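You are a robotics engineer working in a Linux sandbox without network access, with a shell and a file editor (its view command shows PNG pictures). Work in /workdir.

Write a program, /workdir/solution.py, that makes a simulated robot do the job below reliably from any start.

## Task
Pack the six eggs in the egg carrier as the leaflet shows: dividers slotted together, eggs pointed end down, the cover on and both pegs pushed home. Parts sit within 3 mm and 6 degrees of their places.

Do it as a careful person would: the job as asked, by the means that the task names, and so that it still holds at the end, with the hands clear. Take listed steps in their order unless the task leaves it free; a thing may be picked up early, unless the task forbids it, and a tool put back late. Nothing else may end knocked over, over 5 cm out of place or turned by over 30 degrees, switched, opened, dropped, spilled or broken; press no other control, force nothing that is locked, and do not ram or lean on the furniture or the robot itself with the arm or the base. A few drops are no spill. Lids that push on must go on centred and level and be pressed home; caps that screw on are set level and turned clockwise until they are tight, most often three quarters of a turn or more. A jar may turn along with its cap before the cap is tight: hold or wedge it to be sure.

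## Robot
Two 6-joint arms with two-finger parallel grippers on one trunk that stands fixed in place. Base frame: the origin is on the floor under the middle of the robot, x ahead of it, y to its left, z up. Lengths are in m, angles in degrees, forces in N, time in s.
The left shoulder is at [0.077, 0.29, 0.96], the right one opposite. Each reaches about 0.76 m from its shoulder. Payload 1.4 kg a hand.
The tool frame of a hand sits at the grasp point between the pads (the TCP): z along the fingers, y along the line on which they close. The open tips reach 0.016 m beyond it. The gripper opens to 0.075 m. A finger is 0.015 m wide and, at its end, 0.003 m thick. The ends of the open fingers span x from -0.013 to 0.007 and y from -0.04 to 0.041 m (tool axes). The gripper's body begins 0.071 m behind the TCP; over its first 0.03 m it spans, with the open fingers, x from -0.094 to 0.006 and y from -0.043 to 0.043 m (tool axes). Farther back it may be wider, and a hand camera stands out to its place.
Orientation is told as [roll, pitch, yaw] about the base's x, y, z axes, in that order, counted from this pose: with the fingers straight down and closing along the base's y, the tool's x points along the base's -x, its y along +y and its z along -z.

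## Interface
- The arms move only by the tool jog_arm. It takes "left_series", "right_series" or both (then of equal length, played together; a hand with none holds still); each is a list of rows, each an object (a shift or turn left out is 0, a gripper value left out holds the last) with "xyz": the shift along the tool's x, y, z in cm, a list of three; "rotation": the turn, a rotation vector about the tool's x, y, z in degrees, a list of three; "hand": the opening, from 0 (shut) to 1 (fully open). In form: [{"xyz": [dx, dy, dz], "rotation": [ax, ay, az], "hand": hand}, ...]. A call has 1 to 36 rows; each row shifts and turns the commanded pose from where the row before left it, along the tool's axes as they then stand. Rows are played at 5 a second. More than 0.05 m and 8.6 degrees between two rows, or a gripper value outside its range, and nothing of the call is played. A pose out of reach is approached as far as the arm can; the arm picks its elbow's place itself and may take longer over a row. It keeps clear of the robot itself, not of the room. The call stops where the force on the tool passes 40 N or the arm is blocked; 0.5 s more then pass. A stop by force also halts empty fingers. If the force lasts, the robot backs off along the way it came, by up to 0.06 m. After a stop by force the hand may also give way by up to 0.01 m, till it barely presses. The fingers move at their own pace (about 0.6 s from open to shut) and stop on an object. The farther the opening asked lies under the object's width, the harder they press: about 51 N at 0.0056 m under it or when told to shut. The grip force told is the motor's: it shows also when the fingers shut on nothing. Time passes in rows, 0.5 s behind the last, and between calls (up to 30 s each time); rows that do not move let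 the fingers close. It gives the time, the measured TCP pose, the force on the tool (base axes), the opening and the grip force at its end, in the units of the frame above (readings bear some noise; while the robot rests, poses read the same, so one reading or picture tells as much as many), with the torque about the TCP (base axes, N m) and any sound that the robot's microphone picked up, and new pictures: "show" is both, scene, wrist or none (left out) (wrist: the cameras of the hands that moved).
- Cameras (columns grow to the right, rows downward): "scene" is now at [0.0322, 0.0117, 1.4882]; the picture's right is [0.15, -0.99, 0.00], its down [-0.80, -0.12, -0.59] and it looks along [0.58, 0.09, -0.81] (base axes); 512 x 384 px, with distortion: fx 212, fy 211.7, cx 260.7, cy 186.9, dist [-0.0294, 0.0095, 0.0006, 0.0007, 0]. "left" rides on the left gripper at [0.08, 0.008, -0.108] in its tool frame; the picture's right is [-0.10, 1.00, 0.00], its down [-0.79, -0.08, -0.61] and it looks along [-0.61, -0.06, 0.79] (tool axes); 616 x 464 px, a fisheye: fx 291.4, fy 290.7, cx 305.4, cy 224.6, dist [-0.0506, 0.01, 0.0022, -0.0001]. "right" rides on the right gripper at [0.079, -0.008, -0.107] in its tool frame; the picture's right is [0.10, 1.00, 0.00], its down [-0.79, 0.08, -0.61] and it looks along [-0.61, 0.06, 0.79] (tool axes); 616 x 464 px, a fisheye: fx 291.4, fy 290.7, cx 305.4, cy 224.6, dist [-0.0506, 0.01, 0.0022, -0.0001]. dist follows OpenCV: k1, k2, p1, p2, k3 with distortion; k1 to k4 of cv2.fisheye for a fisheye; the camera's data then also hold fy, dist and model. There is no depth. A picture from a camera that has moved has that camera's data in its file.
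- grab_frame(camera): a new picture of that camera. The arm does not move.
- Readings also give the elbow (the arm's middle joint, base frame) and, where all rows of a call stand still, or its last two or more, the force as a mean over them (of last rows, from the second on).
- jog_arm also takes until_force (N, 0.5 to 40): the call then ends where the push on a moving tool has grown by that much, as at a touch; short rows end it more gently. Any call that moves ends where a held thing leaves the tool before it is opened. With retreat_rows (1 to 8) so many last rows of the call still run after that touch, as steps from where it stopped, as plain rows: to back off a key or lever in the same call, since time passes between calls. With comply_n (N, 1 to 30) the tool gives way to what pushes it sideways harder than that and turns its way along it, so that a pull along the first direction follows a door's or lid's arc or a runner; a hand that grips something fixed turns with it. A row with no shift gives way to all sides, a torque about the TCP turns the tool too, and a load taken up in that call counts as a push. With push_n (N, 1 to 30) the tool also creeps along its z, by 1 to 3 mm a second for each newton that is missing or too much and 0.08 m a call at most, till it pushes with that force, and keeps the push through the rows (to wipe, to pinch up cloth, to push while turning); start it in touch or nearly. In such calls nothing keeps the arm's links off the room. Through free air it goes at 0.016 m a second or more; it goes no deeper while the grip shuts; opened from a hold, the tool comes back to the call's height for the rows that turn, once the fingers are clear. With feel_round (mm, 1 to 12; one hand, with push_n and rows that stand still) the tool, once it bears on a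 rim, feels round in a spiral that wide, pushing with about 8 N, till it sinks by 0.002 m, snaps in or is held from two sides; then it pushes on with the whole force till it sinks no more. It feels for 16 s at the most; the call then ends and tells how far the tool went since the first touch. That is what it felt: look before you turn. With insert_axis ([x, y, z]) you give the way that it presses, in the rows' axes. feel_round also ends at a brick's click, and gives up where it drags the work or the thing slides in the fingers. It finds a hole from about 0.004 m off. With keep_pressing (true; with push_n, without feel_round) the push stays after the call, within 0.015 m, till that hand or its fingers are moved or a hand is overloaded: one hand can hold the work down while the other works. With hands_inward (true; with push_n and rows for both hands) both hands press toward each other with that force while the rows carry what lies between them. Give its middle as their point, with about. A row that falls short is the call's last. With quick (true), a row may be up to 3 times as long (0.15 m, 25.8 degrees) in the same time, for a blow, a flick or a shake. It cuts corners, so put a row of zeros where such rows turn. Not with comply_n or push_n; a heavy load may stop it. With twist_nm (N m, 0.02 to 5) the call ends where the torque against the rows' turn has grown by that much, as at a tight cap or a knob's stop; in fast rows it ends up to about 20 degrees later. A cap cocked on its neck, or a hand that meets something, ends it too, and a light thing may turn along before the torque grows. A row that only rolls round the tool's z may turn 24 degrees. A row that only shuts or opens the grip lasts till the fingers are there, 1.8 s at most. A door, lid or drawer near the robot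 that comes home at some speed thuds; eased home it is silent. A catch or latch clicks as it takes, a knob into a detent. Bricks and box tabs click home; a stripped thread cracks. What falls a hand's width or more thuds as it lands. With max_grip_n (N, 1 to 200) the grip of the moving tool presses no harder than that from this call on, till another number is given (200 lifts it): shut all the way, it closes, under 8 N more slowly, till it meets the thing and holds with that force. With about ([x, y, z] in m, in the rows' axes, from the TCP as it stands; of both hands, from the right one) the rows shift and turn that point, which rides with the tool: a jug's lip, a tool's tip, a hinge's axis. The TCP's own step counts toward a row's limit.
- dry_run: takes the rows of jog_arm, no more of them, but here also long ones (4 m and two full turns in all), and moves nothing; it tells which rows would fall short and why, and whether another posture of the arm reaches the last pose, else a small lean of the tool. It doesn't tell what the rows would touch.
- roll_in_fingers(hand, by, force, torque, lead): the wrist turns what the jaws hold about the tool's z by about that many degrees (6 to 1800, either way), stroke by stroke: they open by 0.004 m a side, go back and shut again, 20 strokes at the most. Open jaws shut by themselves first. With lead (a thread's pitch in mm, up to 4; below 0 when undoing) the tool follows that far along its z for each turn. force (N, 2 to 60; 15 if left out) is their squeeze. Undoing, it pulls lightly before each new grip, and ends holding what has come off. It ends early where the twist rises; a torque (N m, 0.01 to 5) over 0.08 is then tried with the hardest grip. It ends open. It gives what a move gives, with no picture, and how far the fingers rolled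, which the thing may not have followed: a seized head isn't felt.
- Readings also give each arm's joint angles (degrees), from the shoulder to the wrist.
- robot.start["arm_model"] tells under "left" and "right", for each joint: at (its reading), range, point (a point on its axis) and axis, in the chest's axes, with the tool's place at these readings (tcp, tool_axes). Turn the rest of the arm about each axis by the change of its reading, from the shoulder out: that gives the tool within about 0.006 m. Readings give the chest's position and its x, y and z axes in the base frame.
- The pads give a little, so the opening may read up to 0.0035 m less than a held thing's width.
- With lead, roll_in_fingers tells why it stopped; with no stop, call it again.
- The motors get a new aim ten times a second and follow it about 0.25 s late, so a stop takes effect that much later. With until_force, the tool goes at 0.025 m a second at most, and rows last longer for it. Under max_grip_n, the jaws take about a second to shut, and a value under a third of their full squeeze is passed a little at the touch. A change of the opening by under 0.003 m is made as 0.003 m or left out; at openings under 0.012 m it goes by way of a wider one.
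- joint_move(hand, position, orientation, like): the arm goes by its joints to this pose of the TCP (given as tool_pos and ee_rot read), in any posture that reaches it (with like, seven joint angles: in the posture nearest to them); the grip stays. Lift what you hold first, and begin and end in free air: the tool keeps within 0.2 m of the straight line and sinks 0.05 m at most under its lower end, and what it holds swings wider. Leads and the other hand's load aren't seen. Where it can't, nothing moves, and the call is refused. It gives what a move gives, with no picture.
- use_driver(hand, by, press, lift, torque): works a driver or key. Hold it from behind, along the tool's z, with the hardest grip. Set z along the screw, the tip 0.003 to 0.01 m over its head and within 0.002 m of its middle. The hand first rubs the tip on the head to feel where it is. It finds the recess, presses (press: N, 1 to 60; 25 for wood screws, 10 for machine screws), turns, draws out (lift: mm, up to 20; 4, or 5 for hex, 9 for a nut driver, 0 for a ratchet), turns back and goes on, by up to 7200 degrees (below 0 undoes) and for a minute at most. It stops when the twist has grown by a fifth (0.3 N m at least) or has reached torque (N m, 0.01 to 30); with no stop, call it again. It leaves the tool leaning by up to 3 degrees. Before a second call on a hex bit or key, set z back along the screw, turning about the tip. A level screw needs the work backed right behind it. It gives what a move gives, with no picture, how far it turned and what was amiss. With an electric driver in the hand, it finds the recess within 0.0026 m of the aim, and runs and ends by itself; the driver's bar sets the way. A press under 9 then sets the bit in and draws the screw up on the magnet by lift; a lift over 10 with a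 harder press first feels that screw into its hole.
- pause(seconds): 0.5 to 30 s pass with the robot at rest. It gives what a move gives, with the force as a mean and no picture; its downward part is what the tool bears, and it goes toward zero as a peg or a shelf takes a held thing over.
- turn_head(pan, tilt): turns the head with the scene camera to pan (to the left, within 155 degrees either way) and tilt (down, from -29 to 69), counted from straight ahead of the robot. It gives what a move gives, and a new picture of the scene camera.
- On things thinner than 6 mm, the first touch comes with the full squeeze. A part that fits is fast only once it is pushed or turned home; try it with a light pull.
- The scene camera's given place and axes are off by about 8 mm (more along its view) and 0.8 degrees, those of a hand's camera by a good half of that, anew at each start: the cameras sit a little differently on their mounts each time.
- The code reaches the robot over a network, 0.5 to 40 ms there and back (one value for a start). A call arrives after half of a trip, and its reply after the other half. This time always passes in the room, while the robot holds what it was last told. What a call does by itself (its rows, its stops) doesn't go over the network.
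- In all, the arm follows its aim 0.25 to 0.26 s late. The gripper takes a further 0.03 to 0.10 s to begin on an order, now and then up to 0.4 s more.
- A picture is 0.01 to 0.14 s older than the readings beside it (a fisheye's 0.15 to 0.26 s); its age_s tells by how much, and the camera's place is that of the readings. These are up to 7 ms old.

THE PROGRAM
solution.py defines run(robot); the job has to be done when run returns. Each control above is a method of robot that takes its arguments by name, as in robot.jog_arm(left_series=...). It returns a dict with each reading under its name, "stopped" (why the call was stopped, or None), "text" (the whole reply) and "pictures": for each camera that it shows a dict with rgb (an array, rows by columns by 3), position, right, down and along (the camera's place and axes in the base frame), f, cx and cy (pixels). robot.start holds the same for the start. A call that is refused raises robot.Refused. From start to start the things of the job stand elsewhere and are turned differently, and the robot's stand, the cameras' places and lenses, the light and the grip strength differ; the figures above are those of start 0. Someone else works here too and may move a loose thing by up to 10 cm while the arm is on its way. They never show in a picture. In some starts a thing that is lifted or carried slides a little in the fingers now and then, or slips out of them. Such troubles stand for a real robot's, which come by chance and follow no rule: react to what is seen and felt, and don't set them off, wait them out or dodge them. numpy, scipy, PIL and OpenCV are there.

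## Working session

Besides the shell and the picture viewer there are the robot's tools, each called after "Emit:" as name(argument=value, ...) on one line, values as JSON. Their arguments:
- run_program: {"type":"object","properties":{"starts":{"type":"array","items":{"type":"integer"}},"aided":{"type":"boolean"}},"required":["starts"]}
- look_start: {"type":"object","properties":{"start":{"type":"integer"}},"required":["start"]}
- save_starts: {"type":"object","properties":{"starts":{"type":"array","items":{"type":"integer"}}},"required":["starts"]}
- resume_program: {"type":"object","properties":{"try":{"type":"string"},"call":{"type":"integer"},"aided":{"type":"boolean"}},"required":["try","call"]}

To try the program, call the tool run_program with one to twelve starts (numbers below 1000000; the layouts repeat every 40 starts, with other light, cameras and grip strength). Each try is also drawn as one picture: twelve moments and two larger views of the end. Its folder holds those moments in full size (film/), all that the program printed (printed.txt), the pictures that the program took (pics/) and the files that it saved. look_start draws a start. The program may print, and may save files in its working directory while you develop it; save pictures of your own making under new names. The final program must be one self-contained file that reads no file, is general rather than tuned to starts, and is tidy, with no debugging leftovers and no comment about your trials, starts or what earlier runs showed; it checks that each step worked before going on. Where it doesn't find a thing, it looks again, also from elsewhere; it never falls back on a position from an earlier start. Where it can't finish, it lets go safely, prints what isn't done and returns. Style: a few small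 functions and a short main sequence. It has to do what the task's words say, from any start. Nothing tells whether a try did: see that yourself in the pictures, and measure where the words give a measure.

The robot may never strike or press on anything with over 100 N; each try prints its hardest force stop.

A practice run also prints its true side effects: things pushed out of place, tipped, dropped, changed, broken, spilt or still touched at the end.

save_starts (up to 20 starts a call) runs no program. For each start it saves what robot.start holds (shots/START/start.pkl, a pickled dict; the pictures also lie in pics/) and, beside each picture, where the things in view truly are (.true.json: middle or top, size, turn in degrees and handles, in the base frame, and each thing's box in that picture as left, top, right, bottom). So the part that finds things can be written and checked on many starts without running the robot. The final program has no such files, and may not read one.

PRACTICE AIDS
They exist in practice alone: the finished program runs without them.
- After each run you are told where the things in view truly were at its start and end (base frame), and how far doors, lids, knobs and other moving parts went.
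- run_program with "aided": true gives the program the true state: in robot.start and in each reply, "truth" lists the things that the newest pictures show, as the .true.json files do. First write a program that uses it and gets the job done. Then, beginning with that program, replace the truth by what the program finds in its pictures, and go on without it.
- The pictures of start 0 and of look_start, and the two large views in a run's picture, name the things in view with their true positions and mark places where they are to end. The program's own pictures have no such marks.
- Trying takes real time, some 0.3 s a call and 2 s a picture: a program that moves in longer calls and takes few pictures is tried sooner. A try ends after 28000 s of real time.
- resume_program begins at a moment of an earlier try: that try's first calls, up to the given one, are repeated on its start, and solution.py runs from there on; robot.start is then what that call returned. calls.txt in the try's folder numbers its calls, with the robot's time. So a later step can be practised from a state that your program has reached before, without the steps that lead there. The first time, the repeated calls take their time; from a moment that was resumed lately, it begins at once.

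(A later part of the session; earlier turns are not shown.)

View /workdir/pics/m.png

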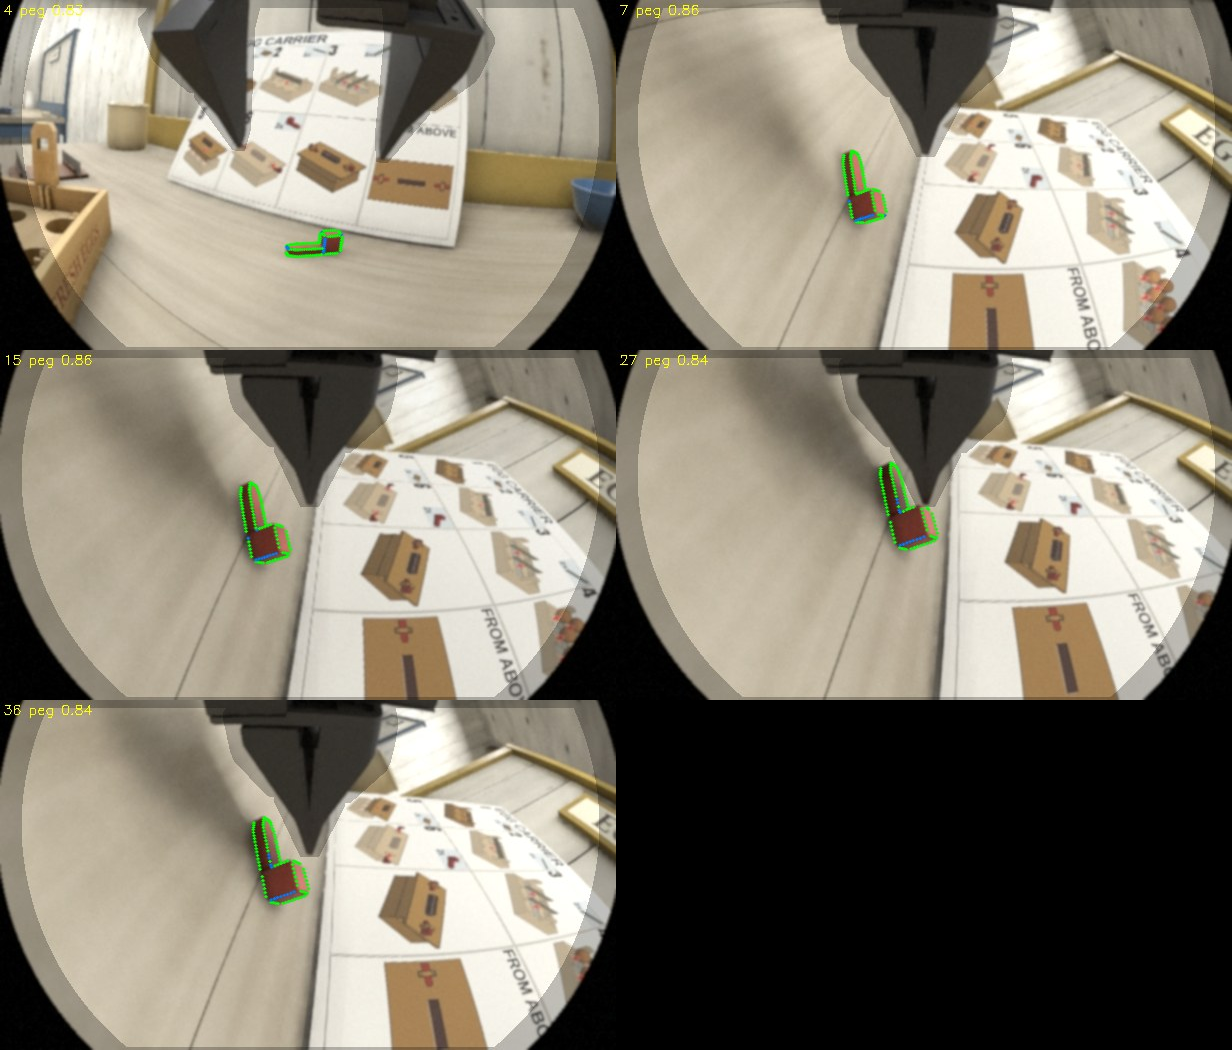

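```bash
cd /workdir; wc -l src/*.py; cat src/80_steps.py
```

```text
  140 src/10_geometry.py
  225 src/20_shapes.py
  314 src/30_vision.py
  121 src/40_arm.py
  159 src/50_cell.py
  187 src/60_survey.py
  262 src/70_handling.py
  344 src/80_steps.py
   77 src/90_main.py
 1829 total


# ---------------------------------------------------------------- the steps of the job

def drag_plans(cell):
    """Ways for the carrier (as poses, with a cost) to a free place between the tray and the cover, lying crosswise."""
    carrier = cell.carrier
    start = np.r_[carrier.pose[:2, 3], heading(carrier.pose)]
    outline = carrier.shape.points[carrier.shape.points[:, 2] < 45][::6] + (0, 0, 5)
    ticks, plans = np.linspace(0, 1, 25)[:, None], []
    for dx, dy, yaw in product((0, 25), (0, 25, 50), (-115, -90, -65, 65, 90, 115)):
        way = np.array([335 + dx, max(cell.tray.middle[1] + 240, 0) + dy, yaw]) - start
        way[2] = (way[2] + 180) % 360 - 180
        for pace in ((1, 1, 1), (0.5, 0.5, 2.5), (2, 0.4, 2), (0.4, 2, 2), (2, 2, 0.5))[:5 * (abs(way[2]) < 110)]:
            poses = flat(*(start + way * ticks ** np.array(pace)).T)
            gaps = cell.distance(apply(poses, outline), [carrier, *cell.riders(carrier)]).min(1)
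            cost = 60 / max(gaps[3:].min() - 4, 0.01) + (dx + dy) / 15 + abs(abs(yaw) - 90) / 8 + abs(way[2]) / 60
            plans.append((cost + 0.2 * (pace != (1, 1, 1)), poses))
    return sorted(plans, key=lambda plan: plan[0])[:12]


def plan_drag(cell):
    """The best arm, grasp of a post, the post's width in that grasp and way for the carrier."""
    best = (1000, None)
    for (cost, poses), arm, end, yaw in product(drag_plans(cell), cell.free_arms(), (98, -98), range(0, 360, 90)):
        for pitch in (0, 15, 28, 40):
            grasp, width = grips((end, 0, 92), aimed(yaw, pitch)), 10 if yaw % 180 else 28
            total = cost + pitch / 20 + arm.strain(np.r_[poses, shift(z=55.0) @ poses[[0, -1]]] @ grasp).max()
            if total < best[0]:
                best = total, (arm, grasp, width, poses)
    if best[1] is None:
        raise Failed("the carrier cannot be brought within reach")
    return best[1]


def bring_carrier(cell):
    """Slides the carrier by a post to where both hands reach all of it."""
    arm, grasp, width, poses = plan_drag(cell)
    if norm(between(poses[0], poses[-1]) * (1, 1, 1, 0, 0, 2)) < 30:
        return
    take(cell, arm, cell.carrier, grasp, (width - 4, width + 2), 40, width + 26)
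    height = shift(z=cell.carrier.pose[2, 3] - TABLE)
    for pose in poses[2::2]:
        arm.slide(height @ pose @ inv(cell.carrier.local), step=12, tries=0, most=20)
    withdraw(arm, width + 26)
    cell.carrier.pose = level(cell.carrier.pose)
    see(cell, *cell.look(arm), cell.carrier, 16)


def either_way(seat):
    return seat @ turn("z", np.array([0.0, 180.0]))


def divider_way(cell, divider):
    """The way into a divider's seat. The long one swings in past the posts; a short one enters one groove first."""
    if divider.shape is LONG:
        across = np.sign(np.sin(2 * np.radians(heading(cell.carrier.pose) - bearing(cell.right, cell.carrier.middle))))
        return shift(z=np.array([45, 29, 29, -1.5])) @ turn("z", across * np.array([35, 15, 0, 0.0]))
    x, z, lean = np.array([(-2.5, 36, 6), (-2.5, 25.5, 6), (0.7, 25.5, 6), (0.5, 17, 0), (0, -1.5, 0)]).T
    return shift(x, 0, z) @ turn("y", lean)


def plan_divider(cell, divider, seat):
    """The tool's way out of the rack (relative to the divider there), the divider's pose in the hand, and its seat.

    Far dividers are only reached with the hand rolled. One that cannot lean that far jams in its slot,
    so it is swung up about the rack's edge till its overhanging corner prises it out against the table.
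    """
    arm, asides = cell.left, (0,) if divider.shape is LONG else (14, -14)
    yaw, pitch, roll, aside = options((0, 180), (0, 10, 20), range(-26, 27), asides)
    lean, hinge = np.clip(roll, -SLOT_PLAY, SLOT_PLAY), shift(-44.4 * np.sign(aside))
    swing, held = -39 * np.sign(aside) * (roll != lean), grips((aside, 0, 21), aimed(0, pitch, roll - lean))
    ways = np.array([turn("z", yaw) @ turn("x", lean) @ shift(z=lift) @ hinge @ turn("y", swing * i / 12) @ inv(hinge) @ held
                     for i, lift in [(i, 0) for i in range(13)] + [(12, lift) for lift in range(4, 37, 4)]])
    upright = turn("z", yaw) @ grips((aside, 0, 21), aimed(0, pitch))
    costs = arm.strain(divider.pose @ ways).max(0) + cell.cost(arm, divider.pose @ ways[12], 3, [divider])
    seats, entry = cell.carrier.pose @ either_way(seat), divider_way(cell, divider)[0] @ turn("y", 4.0)
    costs = costs + 1.5 * np.abs(roll) + np.abs(swing) / 5 + pitch / 5 + [
        cell.cost(arm, flip @ upright, 14, [divider], 60) + arm.strain(flip @ entry @ upright) / 2 for flip in seats]
    flip, best = np.unravel_index(costs.argmin(), costs.shape)
    return cheapest([(costs.min(), ways[:, best], inv(upright[best]), either_way(seat)[flip])], divider)


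def draw_divider(cell, arm, divider, way, in_hand):
    """Takes a divider out of the rack. The fingers come down nearly shut, so that they cannot catch the rails."""
    approach(cell, arm, divider, shift(z=5.0) @ way[0], 22)
    arm.open(8)
    arm.slide(divider.pose @ way[0], step=3, tries=3)
    way, prised = divider.pose @ way, not np.allclose(way[0], way[1])
    grab(arm, divider, inv(divider.pose) @ way[0], (0.8, 5.8), 12 if prised else 40)
    divider.local = in_hand
    arm.play(shift(*arm.pose[:3, 3] - way[0, :3, 3]) @ way)
    if arm.has_dropped(40):
        raise Lost(divider)


def fit_divider(cell):
    """Takes the next divider from the rack and slots it into the carrier."""
    slot, divider = next((slot, divider) for slot, divider in enumerate(cell.dividers) if not divider.seated)
    arm, (way, in_hand, seat) = cell.left, plan_divider(cell, divider, DIVIDER_SEATS[slot])
    if not arm.held:
        draw_divider(cell, arm, divider, way, in_hand)
    put(cell, arm, seat, divider_way(cell, divider), cell.right, (0.6, 0.8, 0))
    withdraw(arm, 14, cell.carrier)
    approve(cell, arm, divider, seat, cell.right)


def egg_opening(cell, egg):
    return 51 if egg.bearer is cell.carrier else 60


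def plan_egg(cell, arm, egg, cup):
    plans, seats, opening = [], cup @ turn("z", np.arange(0, 360, 7.5)), egg_opening(cell, egg)
    yaw = bearing(arm, egg.middle) - heading(egg.pose) + np.arange(-90, 91, 7.5)
    for pitch in (12, 22, 30, 37, 43):
        grasps = grips((0, 0, 31), aimed(yaw, pitch)) @ shift(-1.5, 0, -3.0)
        costs = picking_cost(cell, arm, egg, grasps, opening)
        plans.append(choose(cell, arm, egg, grasps[[costs.argmin()]], seats, (opening, 49), pitch / 15))
    return min(plans, key=lambda plan: plan[0])


def take_egg(cell, arm, egg, grasp):
    take(cell, arm, egg, grasp, (38, 51), 24, egg_opening(cell, egg))
    arm.slide(shift(z=18.0) @ arm.pose, step=7, tries=0)


def plan_turning(cell, arm, egg):
    """A grasp round a fallen egg's waist, and the tool's pose over an empty cup of the tray that rights it most."""
    waist, pitches = egg.pose @ shift(z=26.0), range(-30, 51, 10)
    tools = grips(waist[:3, 3], aimed(*options(bearing(arm, egg.middle) + np.arange(-100, 101, 10), pitches)))
    grasps = inv(egg.pose) @ tools
    costs = picking_cost(cell, arm, egg, grasps, egg_opening(cell, egg)) + 150 * grasps[:, 2, 1] ** 2
    cups = apply(cell.tray.pose, np.c_[TRAY_CUPS, np.full(6, 26 + EGG_SEAT)])
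    cups = cups[cell.distance(cups, [egg, cell.tray]) > 25]
    ends = np.concatenate([grips(cup, aimed(*options(bearing(arm, cup) + np.arange(-60, 61, 30), pitches))) for cup in cups])
    costs = costs + cell.cost(arm, ends, 60, [egg], 40)[:, None] + tilt(ends[:, None] @ inv(grasps)) / 2
    end, grasp = np.unravel_index(costs.argmin(), costs.shape)
    return costs.min(), arm, grasps[grasp], ends[end] @ inv(grasps[grasp])


def turn_egg(cell, egg):
    """Takes a fallen egg back to the tray, and stands it there as upright as one move can."""
    arm, grasp, place = cheapest([plan_turning(cell, arm, egg) for arm in cell.arms], egg)
    take_egg(cell, arm, egg, grasp)
    egg.origin = None, place
    put_back(cell, arm)
    examine_egg(cell, egg)


def next_egg(cell, cup):
    """The egg that is easiest to put in a cup, and its plan. One that lies awkwardly goes by way of the tray."""
    for turns in range(5):
        loose = [egg for egg in cell.loose("egg") if egg.bearer] or cell.loose("egg")
        eggs = {arm: min(loose, key=lambda egg: norm(egg.middle - arm.root) + norm(egg.middle - cell.carrier.middle))
                for arm in [arm for arm in cell.arms if arm.held] or cell.arms}
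        plan = min((plan_egg(cell, arm, egg, cup) for arm, egg in eggs.items()), key=lambda plan: plan[0])
        arm, egg = plan[1], eggs[plan[1]]
        if arm.held or (tilt(egg.pose) < 45 and plan[0] < 40 + 25 * turns):
            return egg, plan
        turn_egg(cell, egg)
    raise Failed("an egg cannot be stood upright")


def pack_egg(cell):
    """Stands an egg in the farthest empty cup as it stood before, pointed end down."""
    cup = max(cell.vacant("egg", EGG_SEATS), key=lambda cup: norm((cell.carrier.pose @ cup)[:3, 3] - cell.right.root))
    egg, plan = next_egg(cell, cup)
    arm, grasp, seat = cheapest([plan], egg)
    if not arm.held:
        take_egg(cell, arm, egg, grasp)
    put(cell, arm, seat, shift(z=np.array([33, 12, 0.0])))
    withdraw(arm, 51, cell.carrier)
    approve(cell, arm, egg, seat)


def leaning_eggs(cell):
    """The eggs that lean in their cups, each with its pose there, as both cameras see them from straight above."""
    carrier, views, leaning = cell.carrier, [], []
    for arm, turned in ((cell.right, 60), (cell.left, -60)):
        cell.park(cell.other(arm))
        cell.watch(arm, carrier.middle, bearing(arm, carrier.middle) + turned, 90, 210)
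        view, before = *cell.look(arm), carrier.pose
        see(cell, view, carrier, 16)
        fit([view], {carrier: (carrier.pose, CARRIER_DOUBT)}, cell.things)
        for earlier in views:
            earlier.pose = carrier.pose @ inv(before) @ earlier.pose
        views.append(view)
    for egg in cell.all("egg"):
        twin = egg.copy()
        for _ in range(2):
            fit(views, {twin: (egg.pose @ shift(z=EGG_PIVOT), np.array([0.1, 0.1, 0.1, 8, 8, 0.01]))}, cell.things)
        if max(view.agreement(twin, cell.things) for view in views) < 0.35:
            egg.seated = False
            raise Lost(egg)
        if tilt(inv(carrier.pose) @ twin.pose) > 4.2:
            leaning.append((egg, inv(carrier.pose) @ twin.pose))
    return leaning


def straighten_eggs(cell):
    """Takes up each egg that leans, and stands it upright."""
    while cell.loose("egg"):
        pack_egg(cell)
    for _ in range(4):
        leaning = leaning_eggs(cell)
        if not leaning:
            return
        for egg, pose in leaning:
            egg.seated, egg.local = False, pose
            pack_egg(cell)


def plan_cover(cell):
    yaw, pitch = options((0, 180), (0, 10, 20, -10))
    grasps, seats = grips((0, 0, 46), aimed(yaw, pitch)), either_way(COVER_SEAT)
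    return cheapest([choose(cell, cell.left, cell.cover, grasps, seats, (40, 35), np.abs(pitch) / 10)], cell.cover)


def fit_cover(cell):
    """Lowers the cover over the posts. Once on them it just sinks, since a jerk would make the eggs lean."""
    arm, grasp, seat = plan_cover(cell)
    if not arm.held:
        take(cell, arm, cell.cover, grasp, (12, 18), 45, 40)
        arm.slide(shift(z=25.0) @ arm.pose, tries=0)
    put(cell, arm, seat, shift(z=np.array([66, 40, 33, 24.0])), cell.right, (1.3, 0, 0))
    arm.slide(shift(z=(cell.carrier.pose @ seat - cell.cover.pose)[2, 3] - 1) @ arm.pose, step=2.5, tries=0, most=6)
    withdraw(arm, 35, cell.carrier)
    approve(cell, arm, cell.cover, seat, cell.right)
    cell.carrier.shape = COVERED
    cell.things = [thing for thing in cell.things if thing.bearer is not cell.carrier]


def peg_grasps(askew, pitches):
    """Grasps of a peg's head, across it or lengthwise above the shank, and a penalty for each."""
    side, askew, pitch = options((0, 90, 180, 270), askew, pitches)
    lengthwise = side % 180 > 0
    height = 3.5 + 5.5 * lengthwise + 10 * np.sin(np.radians(pitch)) + 7.6 * np.cos(np.radians(pitch))
    grasps = grips((-17 + lengthwise, 0, height), aimed(side + askew, pitch))
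    return grasps, 2 * lengthwise + np.abs(askew) / 4 + (pitch / 20) ** 2


def any_peg_grasps():
    return peg_grasps((0, -14, 14, -28, 28), (0, 12, 22, 32, 42, 51))


def rake_peg(cell, peg):
    """Draws a peg nearer with the shut fingers, which reach farthest when the hand lies on its side."""
    arm = min(cell.arms, key=lambda arm: norm(peg.middle - arm.root))
    outward = flat(*peg.pose[:2, 3], bearing(arm, peg.middle))
    beyond, side = options(range(-4, 13, 2), (-1, 1))
    hooks = outward @ shift(beyond, 0, 7) @ aimed(-10 * side, 63) @ turn("z", 75 * side) @ shift(z=-14.0)
    pull = outward @ shift(-80.0) @ inv(outward)
    costs = cell.cost(arm, hooks, 0, [peg], 30) + cell.cost(arm, pull @ hooks, 0, [peg], 30) - 2 * beyond
    hook, = cheapest([(costs.min(), hooks[costs.argmin()])], peg)
    approach(cell, arm, peg, inv(peg.pose) @ shift(z=20.0) @ hook, 0)
    arm.slide(shift(z=-22.0) @ arm.pose, step=4, tries=2, most=7)
    arm.slide(pull @ arm.pose, tries=0, most=7)
    withdraw(arm, 30)
    peg.pose = pull @ peg.pose
    refind(cell, peg)


def plan_entry(cell, peg, entry):
    grasps, penalty = peg_grasps((0,), (0, 12, 22))
    arms = [peg.bearer] if peg.bearer in cell.arms else cell.arms
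    return min((choose(cell, arm, peg, grasps, entry[None], (34, 24), penalty) for arm in arms), key=lambda plan: plan[0])


def plan_relay(cell, peg, entry):
    """A way to lay the peg on the cover such that one of the hands can put it in from there."""
    x, y, yaw = options((-50, 50), (-42, 42), range(0, 360, 30))
    seats = shift(x, y, 78.0) @ turn("z", yaw)
    grasps, penalty = any_peg_grasps()
    later = np.array([[plan_entry(cell, peg.copy(cell.carrier.pose @ seat @ inv(peg.pose)), entry)[0]] for seat in seats])
    arms = [peg.bearer] if peg.bearer in cell.arms else cell.arms
    return min((choose(cell, arm, peg, grasps, seats, (38, 26), penalty + later) for arm in arms), key=lambda plan: plan[0])


def enter_peg(cell, peg, entry):
    """Puts a peg's tip through a post. One that lies awkwardly is first laid on the cover and taken anew."""
    for relay in (True, False)[int(plan_entry(cell, peg, entry)[0] < 20):]:
        plan = plan_relay if relay else plan_entry
        arm, grasp, seat = cheapest([plan(cell, peg, entry)], peg)
        if not arm.held:
            take(cell, arm, peg, grasp, (10, 20), 25, 36)
            arm.slide(raised(arm.pose, 25.0), step=7, tries=0)
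            arm, _, seat = cheapest([plan(cell, peg, entry)], peg)
        way = [(0, 14), (0, 0.5)] if relay else [(-24, 12), (-22, 2.3), (-10, 2.3), (0, 2.3)]
        put(cell, arm, seat, [shift(x, 0, z) for x, z in way], None, (0, 0.7, 0.4))
        withdraw(arm, arm.width + 8, cell.carrier)
        inspect(cell, arm, peg, None, 8)


def plan_pinch(cell, peg, home):
    yaw, pitch = options((90, 270), (0, 10, 20, 30))
    height = 14 + 10 * np.sin(np.radians(pitch)) + 7.6 * np.cos(np.radians(pitch))
    pinches = home @ grips((-15, 0, height), aimed(yaw, pitch))
    costs = np.array([cell.cost(arm, cell.carrier.pose @ pinches, 74, [peg], 45) + pitch / 10 for arm in cell.arms])
    arm, best = np.unravel_index(costs.argmin(), costs.shape)
    return cheapest([(costs.min(), cell.arms[arm], pinches[best])], peg)


def push_peg_home(cell, peg, home):
    """Squeezes the peg's head against its post, so that the carrier is not pushed about."""
    arm, pinch = plan_pinch(cell, peg, home)
    for _ in range(3):
        approach(cell, arm, cell.carrier, pinch, 75)
        arm.shut(60)
        span = arm.width
        withdraw(arm, span + 20)
        if 24 < span < 29.5:
            peg.local = home
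            return approve(cell, arm, peg, home)
        pinch = shift(z=2.0 if span > 24 else -2.0) @ pinch
    raise Lost(peg)


def fit_peg(cell):
    """Puts the next peg into the post that suits it best, and pushes it home."""
    peg = min(cell.loose("peg"), key=lambda peg: (peg.bearer is None, norm(peg.middle - cell.right.root)))
    if not peg.bearer and min(picking_cost(cell, arm, peg, any_peg_grasps()[0], 38).min() for arm in cell.arms) > 25:
        rake_peg(cell, peg)
    seats = cell.vacant("peg", PEG_SEATS)
    begun = [seat for seat in seats if norm(between(cell.carrier.pose @ seat @ shift(-9.0), peg.pose) * (1, 1, 1, 0.5, 0.5, 0.5)) < 14]
    seat = begun[0] if begun else min(seats, key=lambda seat: plan_entry(cell, peg, seat @ shift(-15.0))[0])
    if peg.bearer in cell.arms or not begun:
        enter_peg(cell, peg, seat @ shift(-15.0))
    push_peg_home(cell, peg, seat)


def check_pegs(cell):
    """Looks at both pegs once more, and pushes home one that has crept out."""
    while cell.loose("peg"):
        fit_peg(cell)
    for peg in cell.all("peg"):
        arm, seat = min(cell.arms, key=lambda arm: norm(peg.middle - arm.root)), peg.local
        cell.park(cell.other(arm))
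        cell.watch(arm, cell.carrier.middle + (peg.middle - cell.carrier.middle) / 2, None, 80, 230)
        peg.seated = False
        inspect(cell, arm, peg, None, 12)
        if sits(peg, seat, arm):
            peg.seated, peg.local = True, seat
        else:
            fit_peg(cell)
```

```bash
cd /workdir; cat src/90_main.py; cat dev/job_rake.py; cat dev/job_full.py; cat dev/mk.sh; cat solution.py
```

```text
# ---------------------------------------------------------------- the job

STEPS = [("finding the parts", survey), ("bringing the carrier near", bring_carrier),
         *[(f"divider {n} of 3", fit_divider) for n in (1, 2, 3)], *[(f"egg {n} of 6", pack_egg) for n in range(1, 7)],
         ("standing the eggs upright", straighten_eggs), ("the cover", fit_cover),
         *[(f"peg {n} of 2", fit_peg) for n in (1, 2)], ("checking the pegs", check_pegs)]


def clear_hands(cell):
    """Lifts the hands off whatever they touch. Returns the thing that one of them has lost or let go, if any."""
    lost = None
    for arm in cell.arms:
        if arm.has_dropped() or (arm.held and arm.held is cell.carrier):
            lost = arm.held
            withdraw(arm, arm.width + 12)
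            fall(lost)
        elif arm.pose[2, 3] < TABLE + 130:
            arm.relax()
            arm.slide(raised(arm.pose, 40.0), step=7, tries=0)
    return lost


def fall(thing):
    """Supposes that a thing has fallen straight down, or back into its place if that is near."""
    place = Thing(thing.name, thing.shape, thing.origin[1], thing.origin[0])
    near = norm((place.middle - thing.middle)[:2]) < 25
    thing.bearer, thing.local = thing.origin if near else (None, level(thing.pose))


def recover(cell, trouble):
    """Finds out anew where things are. A thing that has been held through several setbacks is set down."""
    lost = clear_hands(cell) or (trouble.thing if isinstance(trouble, Lost) else None)
    for arm in cell.arms:
        if arm.held and cell.setbacks % 3 == 0:
            put_back(cell, arm)
    if lost and lost.bearer not in cell.arms:
        refind(cell, lost)
    if lost and lost is cell.carrier:
        bring_carrier(cell)


def complete(cell, step):
    """Does a step; after trouble it looks again and takes the step up from where things then are."""
    trouble = None
    for cell.setbacks in range(8):
        try:
            if trouble:
                recover(cell, trouble)
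            return step(cell)
        except (Failed, cell.robot.Refused) as new:
            trouble = new
    raise Failed(trouble)


def finish(cell):
    """Sets down whatever is still held and takes the hands away."""
    clear_hands(cell)
    for arm in sorted(cell.arms, key=lambda arm: arm.held is None):
        if arm.held:
            put_back(cell, arm)
        cell.park(arm)


def run(robot):
    cell, left = Cell(robot), list(STEPS)
    try:
        while left:
            complete(cell, left[0][1])
            left.pop(0)
    except Failed as trouble:
        print(f"Not done: {', '.join(name for name, _ in left)} ({trouble}).")
    try:
        complete(cell, finish)
    except Failed as trouble:
        print(f"The hands are not clear ({trouble}).")
import lib,harness as H
from lib import *
def body(robot,cell):
    peg=max(cell.all('peg'),key=lambda p:p.middle[0])
    lib.rake_peg(cell,peg);print(peg.middle,[picking_cost(cell, arm, peg, any_peg_grasps()[0], 38).min() for arm in cell.arms])
    cell.park(cell.right)
import lib,harness as H
from lib import *
UPTO=16
def body(robot,cell):
    if cell is None:cell=Cell(robot);cell.at=0
    try:
      while cell.at<min(len(STEPS),UPTO):
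        name,step=STEPS[cell.at];H.log('#####',name);H.STEP[0]=name;lib.complete(cell,step);cell.at+=1
        if cell.at==1:H.log(*[t.name[:3]+H.f3(t.pose[:3,3]) for t in cell.things])
        H.checkpoint(cell,str(cell.at))
    except Failed as e:print('NOT DONE',name,e)
    H.log('##### finish');H.STEP[0]='finish';lib.complete(cell,finish)
#!/bin/bash
# mk.sh [run ck]: writes the dev wrapper; prints the call to resume from
R=None
if [ -n "$1" ]; then R="'/workdir/runs/$1/ck_$2.pkl'"
python3 - <<P
import pickle
d='/workdir/runs/$1/';n=int([l for l in open(d+'log.txt') if l.rstrip().endswith('CHECKPOINT $2')][0].split()[0])
print('resume call',n+len(open(d+'calls.txt').readlines())-len(pickle.load(open(d+'rec.pkl','rb'))[1]))
P
fi
cat > /workdir/solution.py <<F
import sys;sys.path.insert(0,'/workdir/dev')
def run(robot):
    import harness,job
    harness.main(robot,job.body,$R)
F
import sys;sys.path.insert(0,'/workdir/dev')
def run(robot):
    import harness,job
    harness.main(robot,job.body,'/workdir/runs/046_start0/ck_1.pkl')
```

```bash
cd /workdir; cat src/40_arm.py src/50_cell.py
```

```text
# ---------------------------------------------------------------- arms

def corners(low, high, counts):
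    return np.array(list(product(*(np.linspace(a, b, n) for a, b, n in zip(low, high, counts)))))


# The fingers' carriages, the gripper's body, the wrist behind it and the camera, in the tool frame.
HOUSINGS = [corners((-93, -30, -62), (6, 30, -62), (9, 6, 1)), corners((-94, -43, -101), (6, 43, -71), (5, 5, 2)),
            corners((-80, -36, -230), (-8, 36, -110), (2, 2, 4)), corners((58, -22, -126), (95, 22, -92), (3, 3, 3))]
LIMITS = np.array([(-140, -85, 6, -86, -80, -114), (140, 115, 172, 86, 80, 114)], float)


class Arm:
    """One arm. Its motors' readings plus the offsets, counted from its root, give the tool's true pose."""

    def __init__(self, robot, side):
        self.robot, self.side = robot, side
        self.nominal = np.array([60.0, 300.0 if side == "left" else -300.0, 960.0])
        self.rest = shift(260, 420 if side == "left" else -320, TABLE + 250) @ aimed(0, 10)
        self.held, self.narrowest, self.force = None, 0.0, 0.0
        self.forget_calibration()
        self.read(robot.start)
        self.command, self.lead = forward(self.nominal, self.joints), np.zeros(6)

    def forget_calibration(self):
        g = np.sign(self.nominal[1])
        self.root, self.offsets, self.mount, self.white = self.nominal, np.zeros(6), shift(80, 7.9 * g, -107.4), None
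        self.mount[:3, :3] = Rotation.from_matrix(
            [[-0.0976 * g, -0.7871, -0.6091], [0.9952, -0.0772 * g, -0.0598 * g], [0, -0.612, 0.7908]]).as_matrix()

    def read(self, reply):
        pose = shift(*np.array(reply[self.side + "_tool_pos"]) * 1000)
        pose[:3, :3] = Rotation.from_euler("xyz", reply[self.side + "_ee_rot"], degrees=True).as_matrix()
        self.joints = inverse(self.nominal, pose @ DOWN)[0]
        self.width = reply[self.side + "_width"] * 1000

    def tool_at(self, joints):
        return forward(self.root, joints + self.offsets)

    @property
    def pose(self):
        return self.tool_at(self.joints)

    def jog(self, rows, **options):
        for first in range(0, len(rows), 36):
            reply = self.robot.jog_arm(**{self.side + "_series": rows[first:first + 36]}, **options)
            self.read(reply)
            if reply["stopped"] or any("out of reach" in reading for reading in reply):
                self.command, self.lead = forward(self.nominal, self.joints), np.zeros(6)
                raise Failed(f"the {self.side} arm was stopped: {reply['stopped'] or 'it can go no farther'}")

    def play(self, tools, opening=None):
        """Takes the tool through the poses, one to a row; the opening is in mm."""
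        rows = []
        for joints in inverse(self.root, np.array([nudged(tool, self.lead) for tool in tools]))[0]:
            aim = forward(self.nominal, np.clip(joints - self.offsets, *LIMITS))
            way = between(self.command, aim)
            count = int(max(norm(way[:3]) / 45, norm(way[3:]) / 8)) + 1
            for _ in range(count):
                step = to_step(inv(self.command) @ nudged(self.command, way / count))
                self.command = nudged(self.command, way / count)
                rows.append({"xyz": (step[:3] / 10).tolist(), "rotation": step[3:].tolist()})
        if opening is not None:
            rows[0]["hand"] = opening / 75
        self.jog(rows)

    def slide(self, goal, step=5.0, within=0.8, tries=6, most=12.0):
        """Moves the tool straight to the goal, leading the soft joints by their error. Returns what is left of the way."""
        start, limit = self.pose, np.repeat([most, most / 6], 3)
        way = between(start, goal)
        count = int(max(norm(way[:3]), 2 * norm(way[3:])) / step) + 1
        for i in range(1, count + tries + 1):
            aim = nudged(start, way * min(i / count, 1))
            self.play([aim])
            error = between(self.pose, aim)
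            if i >= count and norm(error * (1, 1, 0.7, 1, 1, 0.7)) < within:
                break
            self.lead = np.clip(self.lead + 0.65 * error, -limit, limit)
        return norm(error[:3])

    def relax(self):
        """Stops pressing on whatever the tool touches."""
        self.lead = np.zeros(6)
        self.play([self.pose])

    def open(self, opening, bearer=None):
        """Opens the fingers; what they held stays with the bearer."""
        if self.held:
            self.held.ride(bearer)
        self.held = None
        self.jog([{"hand": opening / 75}, {}])

    def shut(self, force):
        self.force = force
        self.jog([{"hand": 0.0}, {}, {}, {}], max_grip_n=force)

    def hold(self, thing, narrowest):
        self.held, self.narrowest = thing, narrowest
        thing.ride(self)

    def has_dropped(self, force=None):
        """Shuts the fingers again on what they should hold, and tells whether they are empty."""
        if self.held:
            self.shut(force or self.force)
        return self.held is not None and self.width < self.narrowest

    def strain(self, tools):
        """What it costs to take up each tool pose; 1000 or more if it is out of reach."""
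        joints, spare = inverse(self.root, tools)
        room = np.minimum(joints - self.offsets - LIMITS[0], LIMITS[1] - joints + self.offsets).min(-1)
        return 45 / np.maximum(spare - 4, 0.01) + 14 / np.maximum(room - 1, 0.01)

    def spheres(self, tools):
        """Centres and radii of spheres that enclose the hand and the forearm."""
        elbow, wrist, _ = (link[..., None, :3, 3] for link in links(self.root, inverse(self.root, tools)[0]))
        forearm = elbow + (wrist - elbow) * np.array([0, 0.35, 0.7, 1])[:, None]
        hand = apply(tools, np.array([(-4, 0, 0), (-15, 25, -50), (-15, -25, -50), (-55, 0, -80), (-44, 0, -165),
                                      (75, 0, -115), (15, 0, -110)], float))
        return np.concatenate([hand, forearm], -2), np.array([32, 40, 40, 58, 55, 36, 35, 55, 50, 50, 55])


# ---------------------------------------------------------------- looking and planning

def level(pose, height=0.0):
    """The pose set level at a height over the table, with its place and heading kept."""
    return flat(pose[0, 3], pose[1, 3], heading(pose), height)


def raised(tools, lift):
    """Tool poses drawn back, half upward and half along the fingers."""
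    return shift(z=lift / 2) @ tools @ shift(z=-lift / 2)


def bearing(arm, point):
    x, y = np.asarray(point)[:2] - arm.root[:2]
    return np.degrees(np.arctan2(y, x))


def evenly(root, nodes, step):
    """Tool poses along nodes given as joint angles, in rows of at most about that step that start and end gently."""
    fine = np.concatenate([np.linspace(a, b, 12, endpoint=False) for a, b in zip(nodes, nodes[1:])] + [nodes[-1:]])
    tools = forward(root, fine)
    ways = between(tools[:-1], tools[1:])
    length = np.r_[0, np.cumsum(np.maximum(norm(ways[:, :3], axis=1) / step, norm(ways[:, 3:], axis=1) / 6.5) + 1e-9)]
    ticks = np.linspace(0, 1, int(1.25 * length[-1]) + 3)
    eased = length[-1] * (ticks - 0.1 * np.sin(2 * np.pi * ticks))
    return forward(root, np.stack([np.interp(eased, length, column) for column in fine.T], 1))


class Cell:
    """The two arms and all that is known to stand on the table."""

    def __init__(self, robot):
        self.robot, self.deck = robot, Thing("deck", DECK, np.eye(4))
        self.things, self.carrier, self.wall = [self.deck], None, -450.0
        self.setbacks, self.random = 0, np.random.default_rng(0)
        self.arms = self.left, self.right = Arm(robot, "left"), Arm(robot, "right")

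    def other(self, arm):
        return self.right if arm is self.left else self.left

    def all(self, name):
        return [thing for thing in self.things if thing.name == name]

    def free_arms(self):
        return [arm for arm in self.arms if not arm.held]

    def riders(self, bearer):
        return [thing for thing in self.things if thing.bearer is bearer]

    def loose(self, name):
        return [thing for thing in self.all(name) if not thing.seated]

    def vacant(self, name, seats):
        """The seats that none of the things of that name has taken yet."""
        taken = [thing.local[:3, 3] for thing in self.all(name) if thing.seated]
        return [seat for seat in seats if all(norm(seat[:3, 3] - place) > 20 for place in taken)]

    def look(self, *arms):
        """A picture from each of these arms, taken at rest."""
        reply = self.robot.pause(seconds=0.5)
        for arm in self.arms:
            arm.read(reply)
        return [View(arm, self.robot.grab_frame(camera=arm.side)["pictures"][arm.side], self.other(arm)) for arm in arms]

    def distance(self, points, ignore=()):
        """How far each point is from the nearest thing, up to 40 mm."""
        gaps = np.full(points.shape[:-1], 40.0)
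        for thing in self.things:
            if thing not in ignore:
                near = norm(points - thing.middle, axis=-1) < thing.shape.radius + 70
                gaps[near] = np.minimum(gaps[near], thing.distance(points[near]))
        return gaps

    def gap(self, arm, tools, width, ignore=(), load=False):
        """The clearance of the hand (and of its load) at each tool pose, up to 40 mm. An ignored arm is at rest."""
        if len(tools) > 200:
            return np.concatenate([self.gap(arm, some, width, ignore, load) for some in np.array_split(tools, 4)])
        parts, other = fingers(width) + HOUSINGS, self.other(arm)
        if load and arm.held:
            parts.append(apply(arm.held.local, arm.held.shape.points[::len(arm.held.shape.points) // 60]))
        points, held = apply(tools, np.concatenate(parts)), [hand.held for hand in self.arms if hand in (arm, *ignore)]
        gaps = np.minimum(points[..., 2] - TABLE, self.distance(points, [*ignore, *held])).min(-1)
        (mine, radii), (theirs, _) = arm.spheres(tools), other.spheres(other.rest if other in ignore else other.pose)
        trunk = np.maximum(mine[:, :7, 0] - 70, np.abs(mine[:, :7, 1]) - 400) - radii[:7]
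        apart = norm(mine[:, :, None] - theirs, axis=-1) - radii[:, None] - radii
        return np.min([gaps, trunk.min(1), apart.min((1, 2)), (mine[..., 1] - radii - self.wall).min(1)], 0)

    def cost(self, arm, tools, width, ignore=(), rise=0.0):
        """How awkward and how cramped each tool pose is, together with the way to it from that much higher.

        After setbacks chance has a share in it, so that a step is not tried in the same way again.
        """
        costs = np.maximum(arm.strain(tools), arm.strain(raised(tools, rise)))
        able = costs < 1000
        if able.any():
            gaps = [self.gap(arm, raised(tools[able], up), width, [*ignore, self.other(arm)]) for up in (0, 25, 50)]
            costs[able] += 12 / np.maximum(np.min(gaps, 0) - 0.5, 0.01)
        return costs + 5 * max(self.setbacks - 1, 0) * self.random.random(costs.shape)

    def travel(self, arm, goal, opening=None):
        """Takes the tool to the goal by the lowest way that is clear; a long way leads over the tallest part."""
        start, best = arm.pose, None
        width = max(arm.width, opening or 0)
        for height in (0, 130, 170, 210, 250)[int(norm(between(start, goal)[:2]) > 100):]:
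            ends = [[shift(z=up) @ pose for up in np.linspace(0, max(TABLE + height - pose[2, 3], 0), 4)]
                    for pose in (start, goal)]
            nodes = np.clip(inverse(arm.root, np.array(ends[0] + ends[1][::-1]))[0] - arm.offsets, *LIMITS)
            tools = evenly(arm.root, nodes + arm.offsets, 26 if arm.held else 36)
            gaps = self.gap(arm, tools, width, load=True)
            away = np.minimum(*(norm(tools[:, :2, 3] - pose[:2, 3], axis=1) for pose in (start, goal)))
            margin = (gaps - np.minimum(0.5 * away + min(gaps[0], gaps[-1], 20) - 2, 25)).min()
            if best is None or margin > best[0]:
                best = margin, tools
            if margin >= 0:
                break
        if best[0] < -20:
            raise Failed(f"no clear way for the {arm.side} arm")
        arm.lead = np.zeros(6)
        arm.play(best[1][1:], opening)

    def low_way(self, arm, goal):
        """Tool poses that take the held thing to the goal round the taller things, as near the ground as it can stay."""
        centre = arm.held.local @ shift(*arm.held.shape.middle)
        tools = np.array([arm.pose, goal])
        ends, (first, last) = (tools @ centre)[:, :2, 3], inverse(arm.root, tools)[0]
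        places = np.r_[ends, options(*map(np.arange, ends.min(0) - 130, ends.max(0) + 130, (12, 12))).T]
        apart = norm(places[:, None] - places, axis=-1)
        poses = forward(arm.root, first + np.outer(apart[0] / (apart[0] + apart[1] + 1e-9), last - first)) @ centre
        poses[:, :3, 3] = np.c_[places, np.full(len(places), TABLE + 44)]
        tools, blocked = poses @ inv(centre), np.ones(len(places), bool)
        for lift in range(7, 141, 7):
            blocked[blocked] = self.gap(arm, tools[blocked], arm.width, load=True) < 8
            poses[blocked, 2, 3] = TABLE + 44 + lift
            tools = poses @ inv(centre)
        costs = np.maximum(poses[:, 2, 3] - TABLE - 44, 8) + arm.strain(tools) + np.maximum(270 - places[:, 0], 0) / 4
        before = dijkstra((apart < 18) * apart * (costs + costs[:, None]), indices=1, return_predecessors=True)[1]
        route = [0]
        while route[-1] != 1:
            route.append(before[route[-1]])
        heights = np.pad(poses[route, 2, 3], 1, "edge")
        poses[route, 2, 3] = np.max([heights[:-2], heights[1:-1], heights[2:]], 0)
        return np.r_[poses[route] @ inv(centre), [goal]]

    def park(self, arm):
        if norm(between(arm.pose, arm.rest)) > 30:
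            self.travel(arm, arm.rest)

    def watch(self, arm, target, azimuth=None, elevation=65, distance=270):
        """Aims a hand's camera at a point, from as near the wished direction and distance as it can."""
        azimuth = bearing(arm, target) if azimuth is None else azimuth
        yaw, up, far = options(azimuth + np.arange(-90, 91, 15), range(25, 91, 8), distance + np.arange(-30, 121, 30))
        tools = shift(*target) @ aimed(yaw, 90 - up) @ shift(z=-far) @ turn("y", 15.0) @ shift(*-arm.mount[:3, 3])
        costs = arm.strain(tools) + 200 / np.maximum(self.gap(arm, tools, 75) - 15, 0.01)
        costs += ((yaw - azimuth) / 25) ** 2 + ((up - elevation) / 12) ** 2 + ((far - distance) / 50) ** 2
        if costs.min() >= 1000:
            raise Failed(f"the {arm.side} camera cannot be aimed there")
        self.travel(arm, tools[costs.argmin()], None if arm.held else 75)
```

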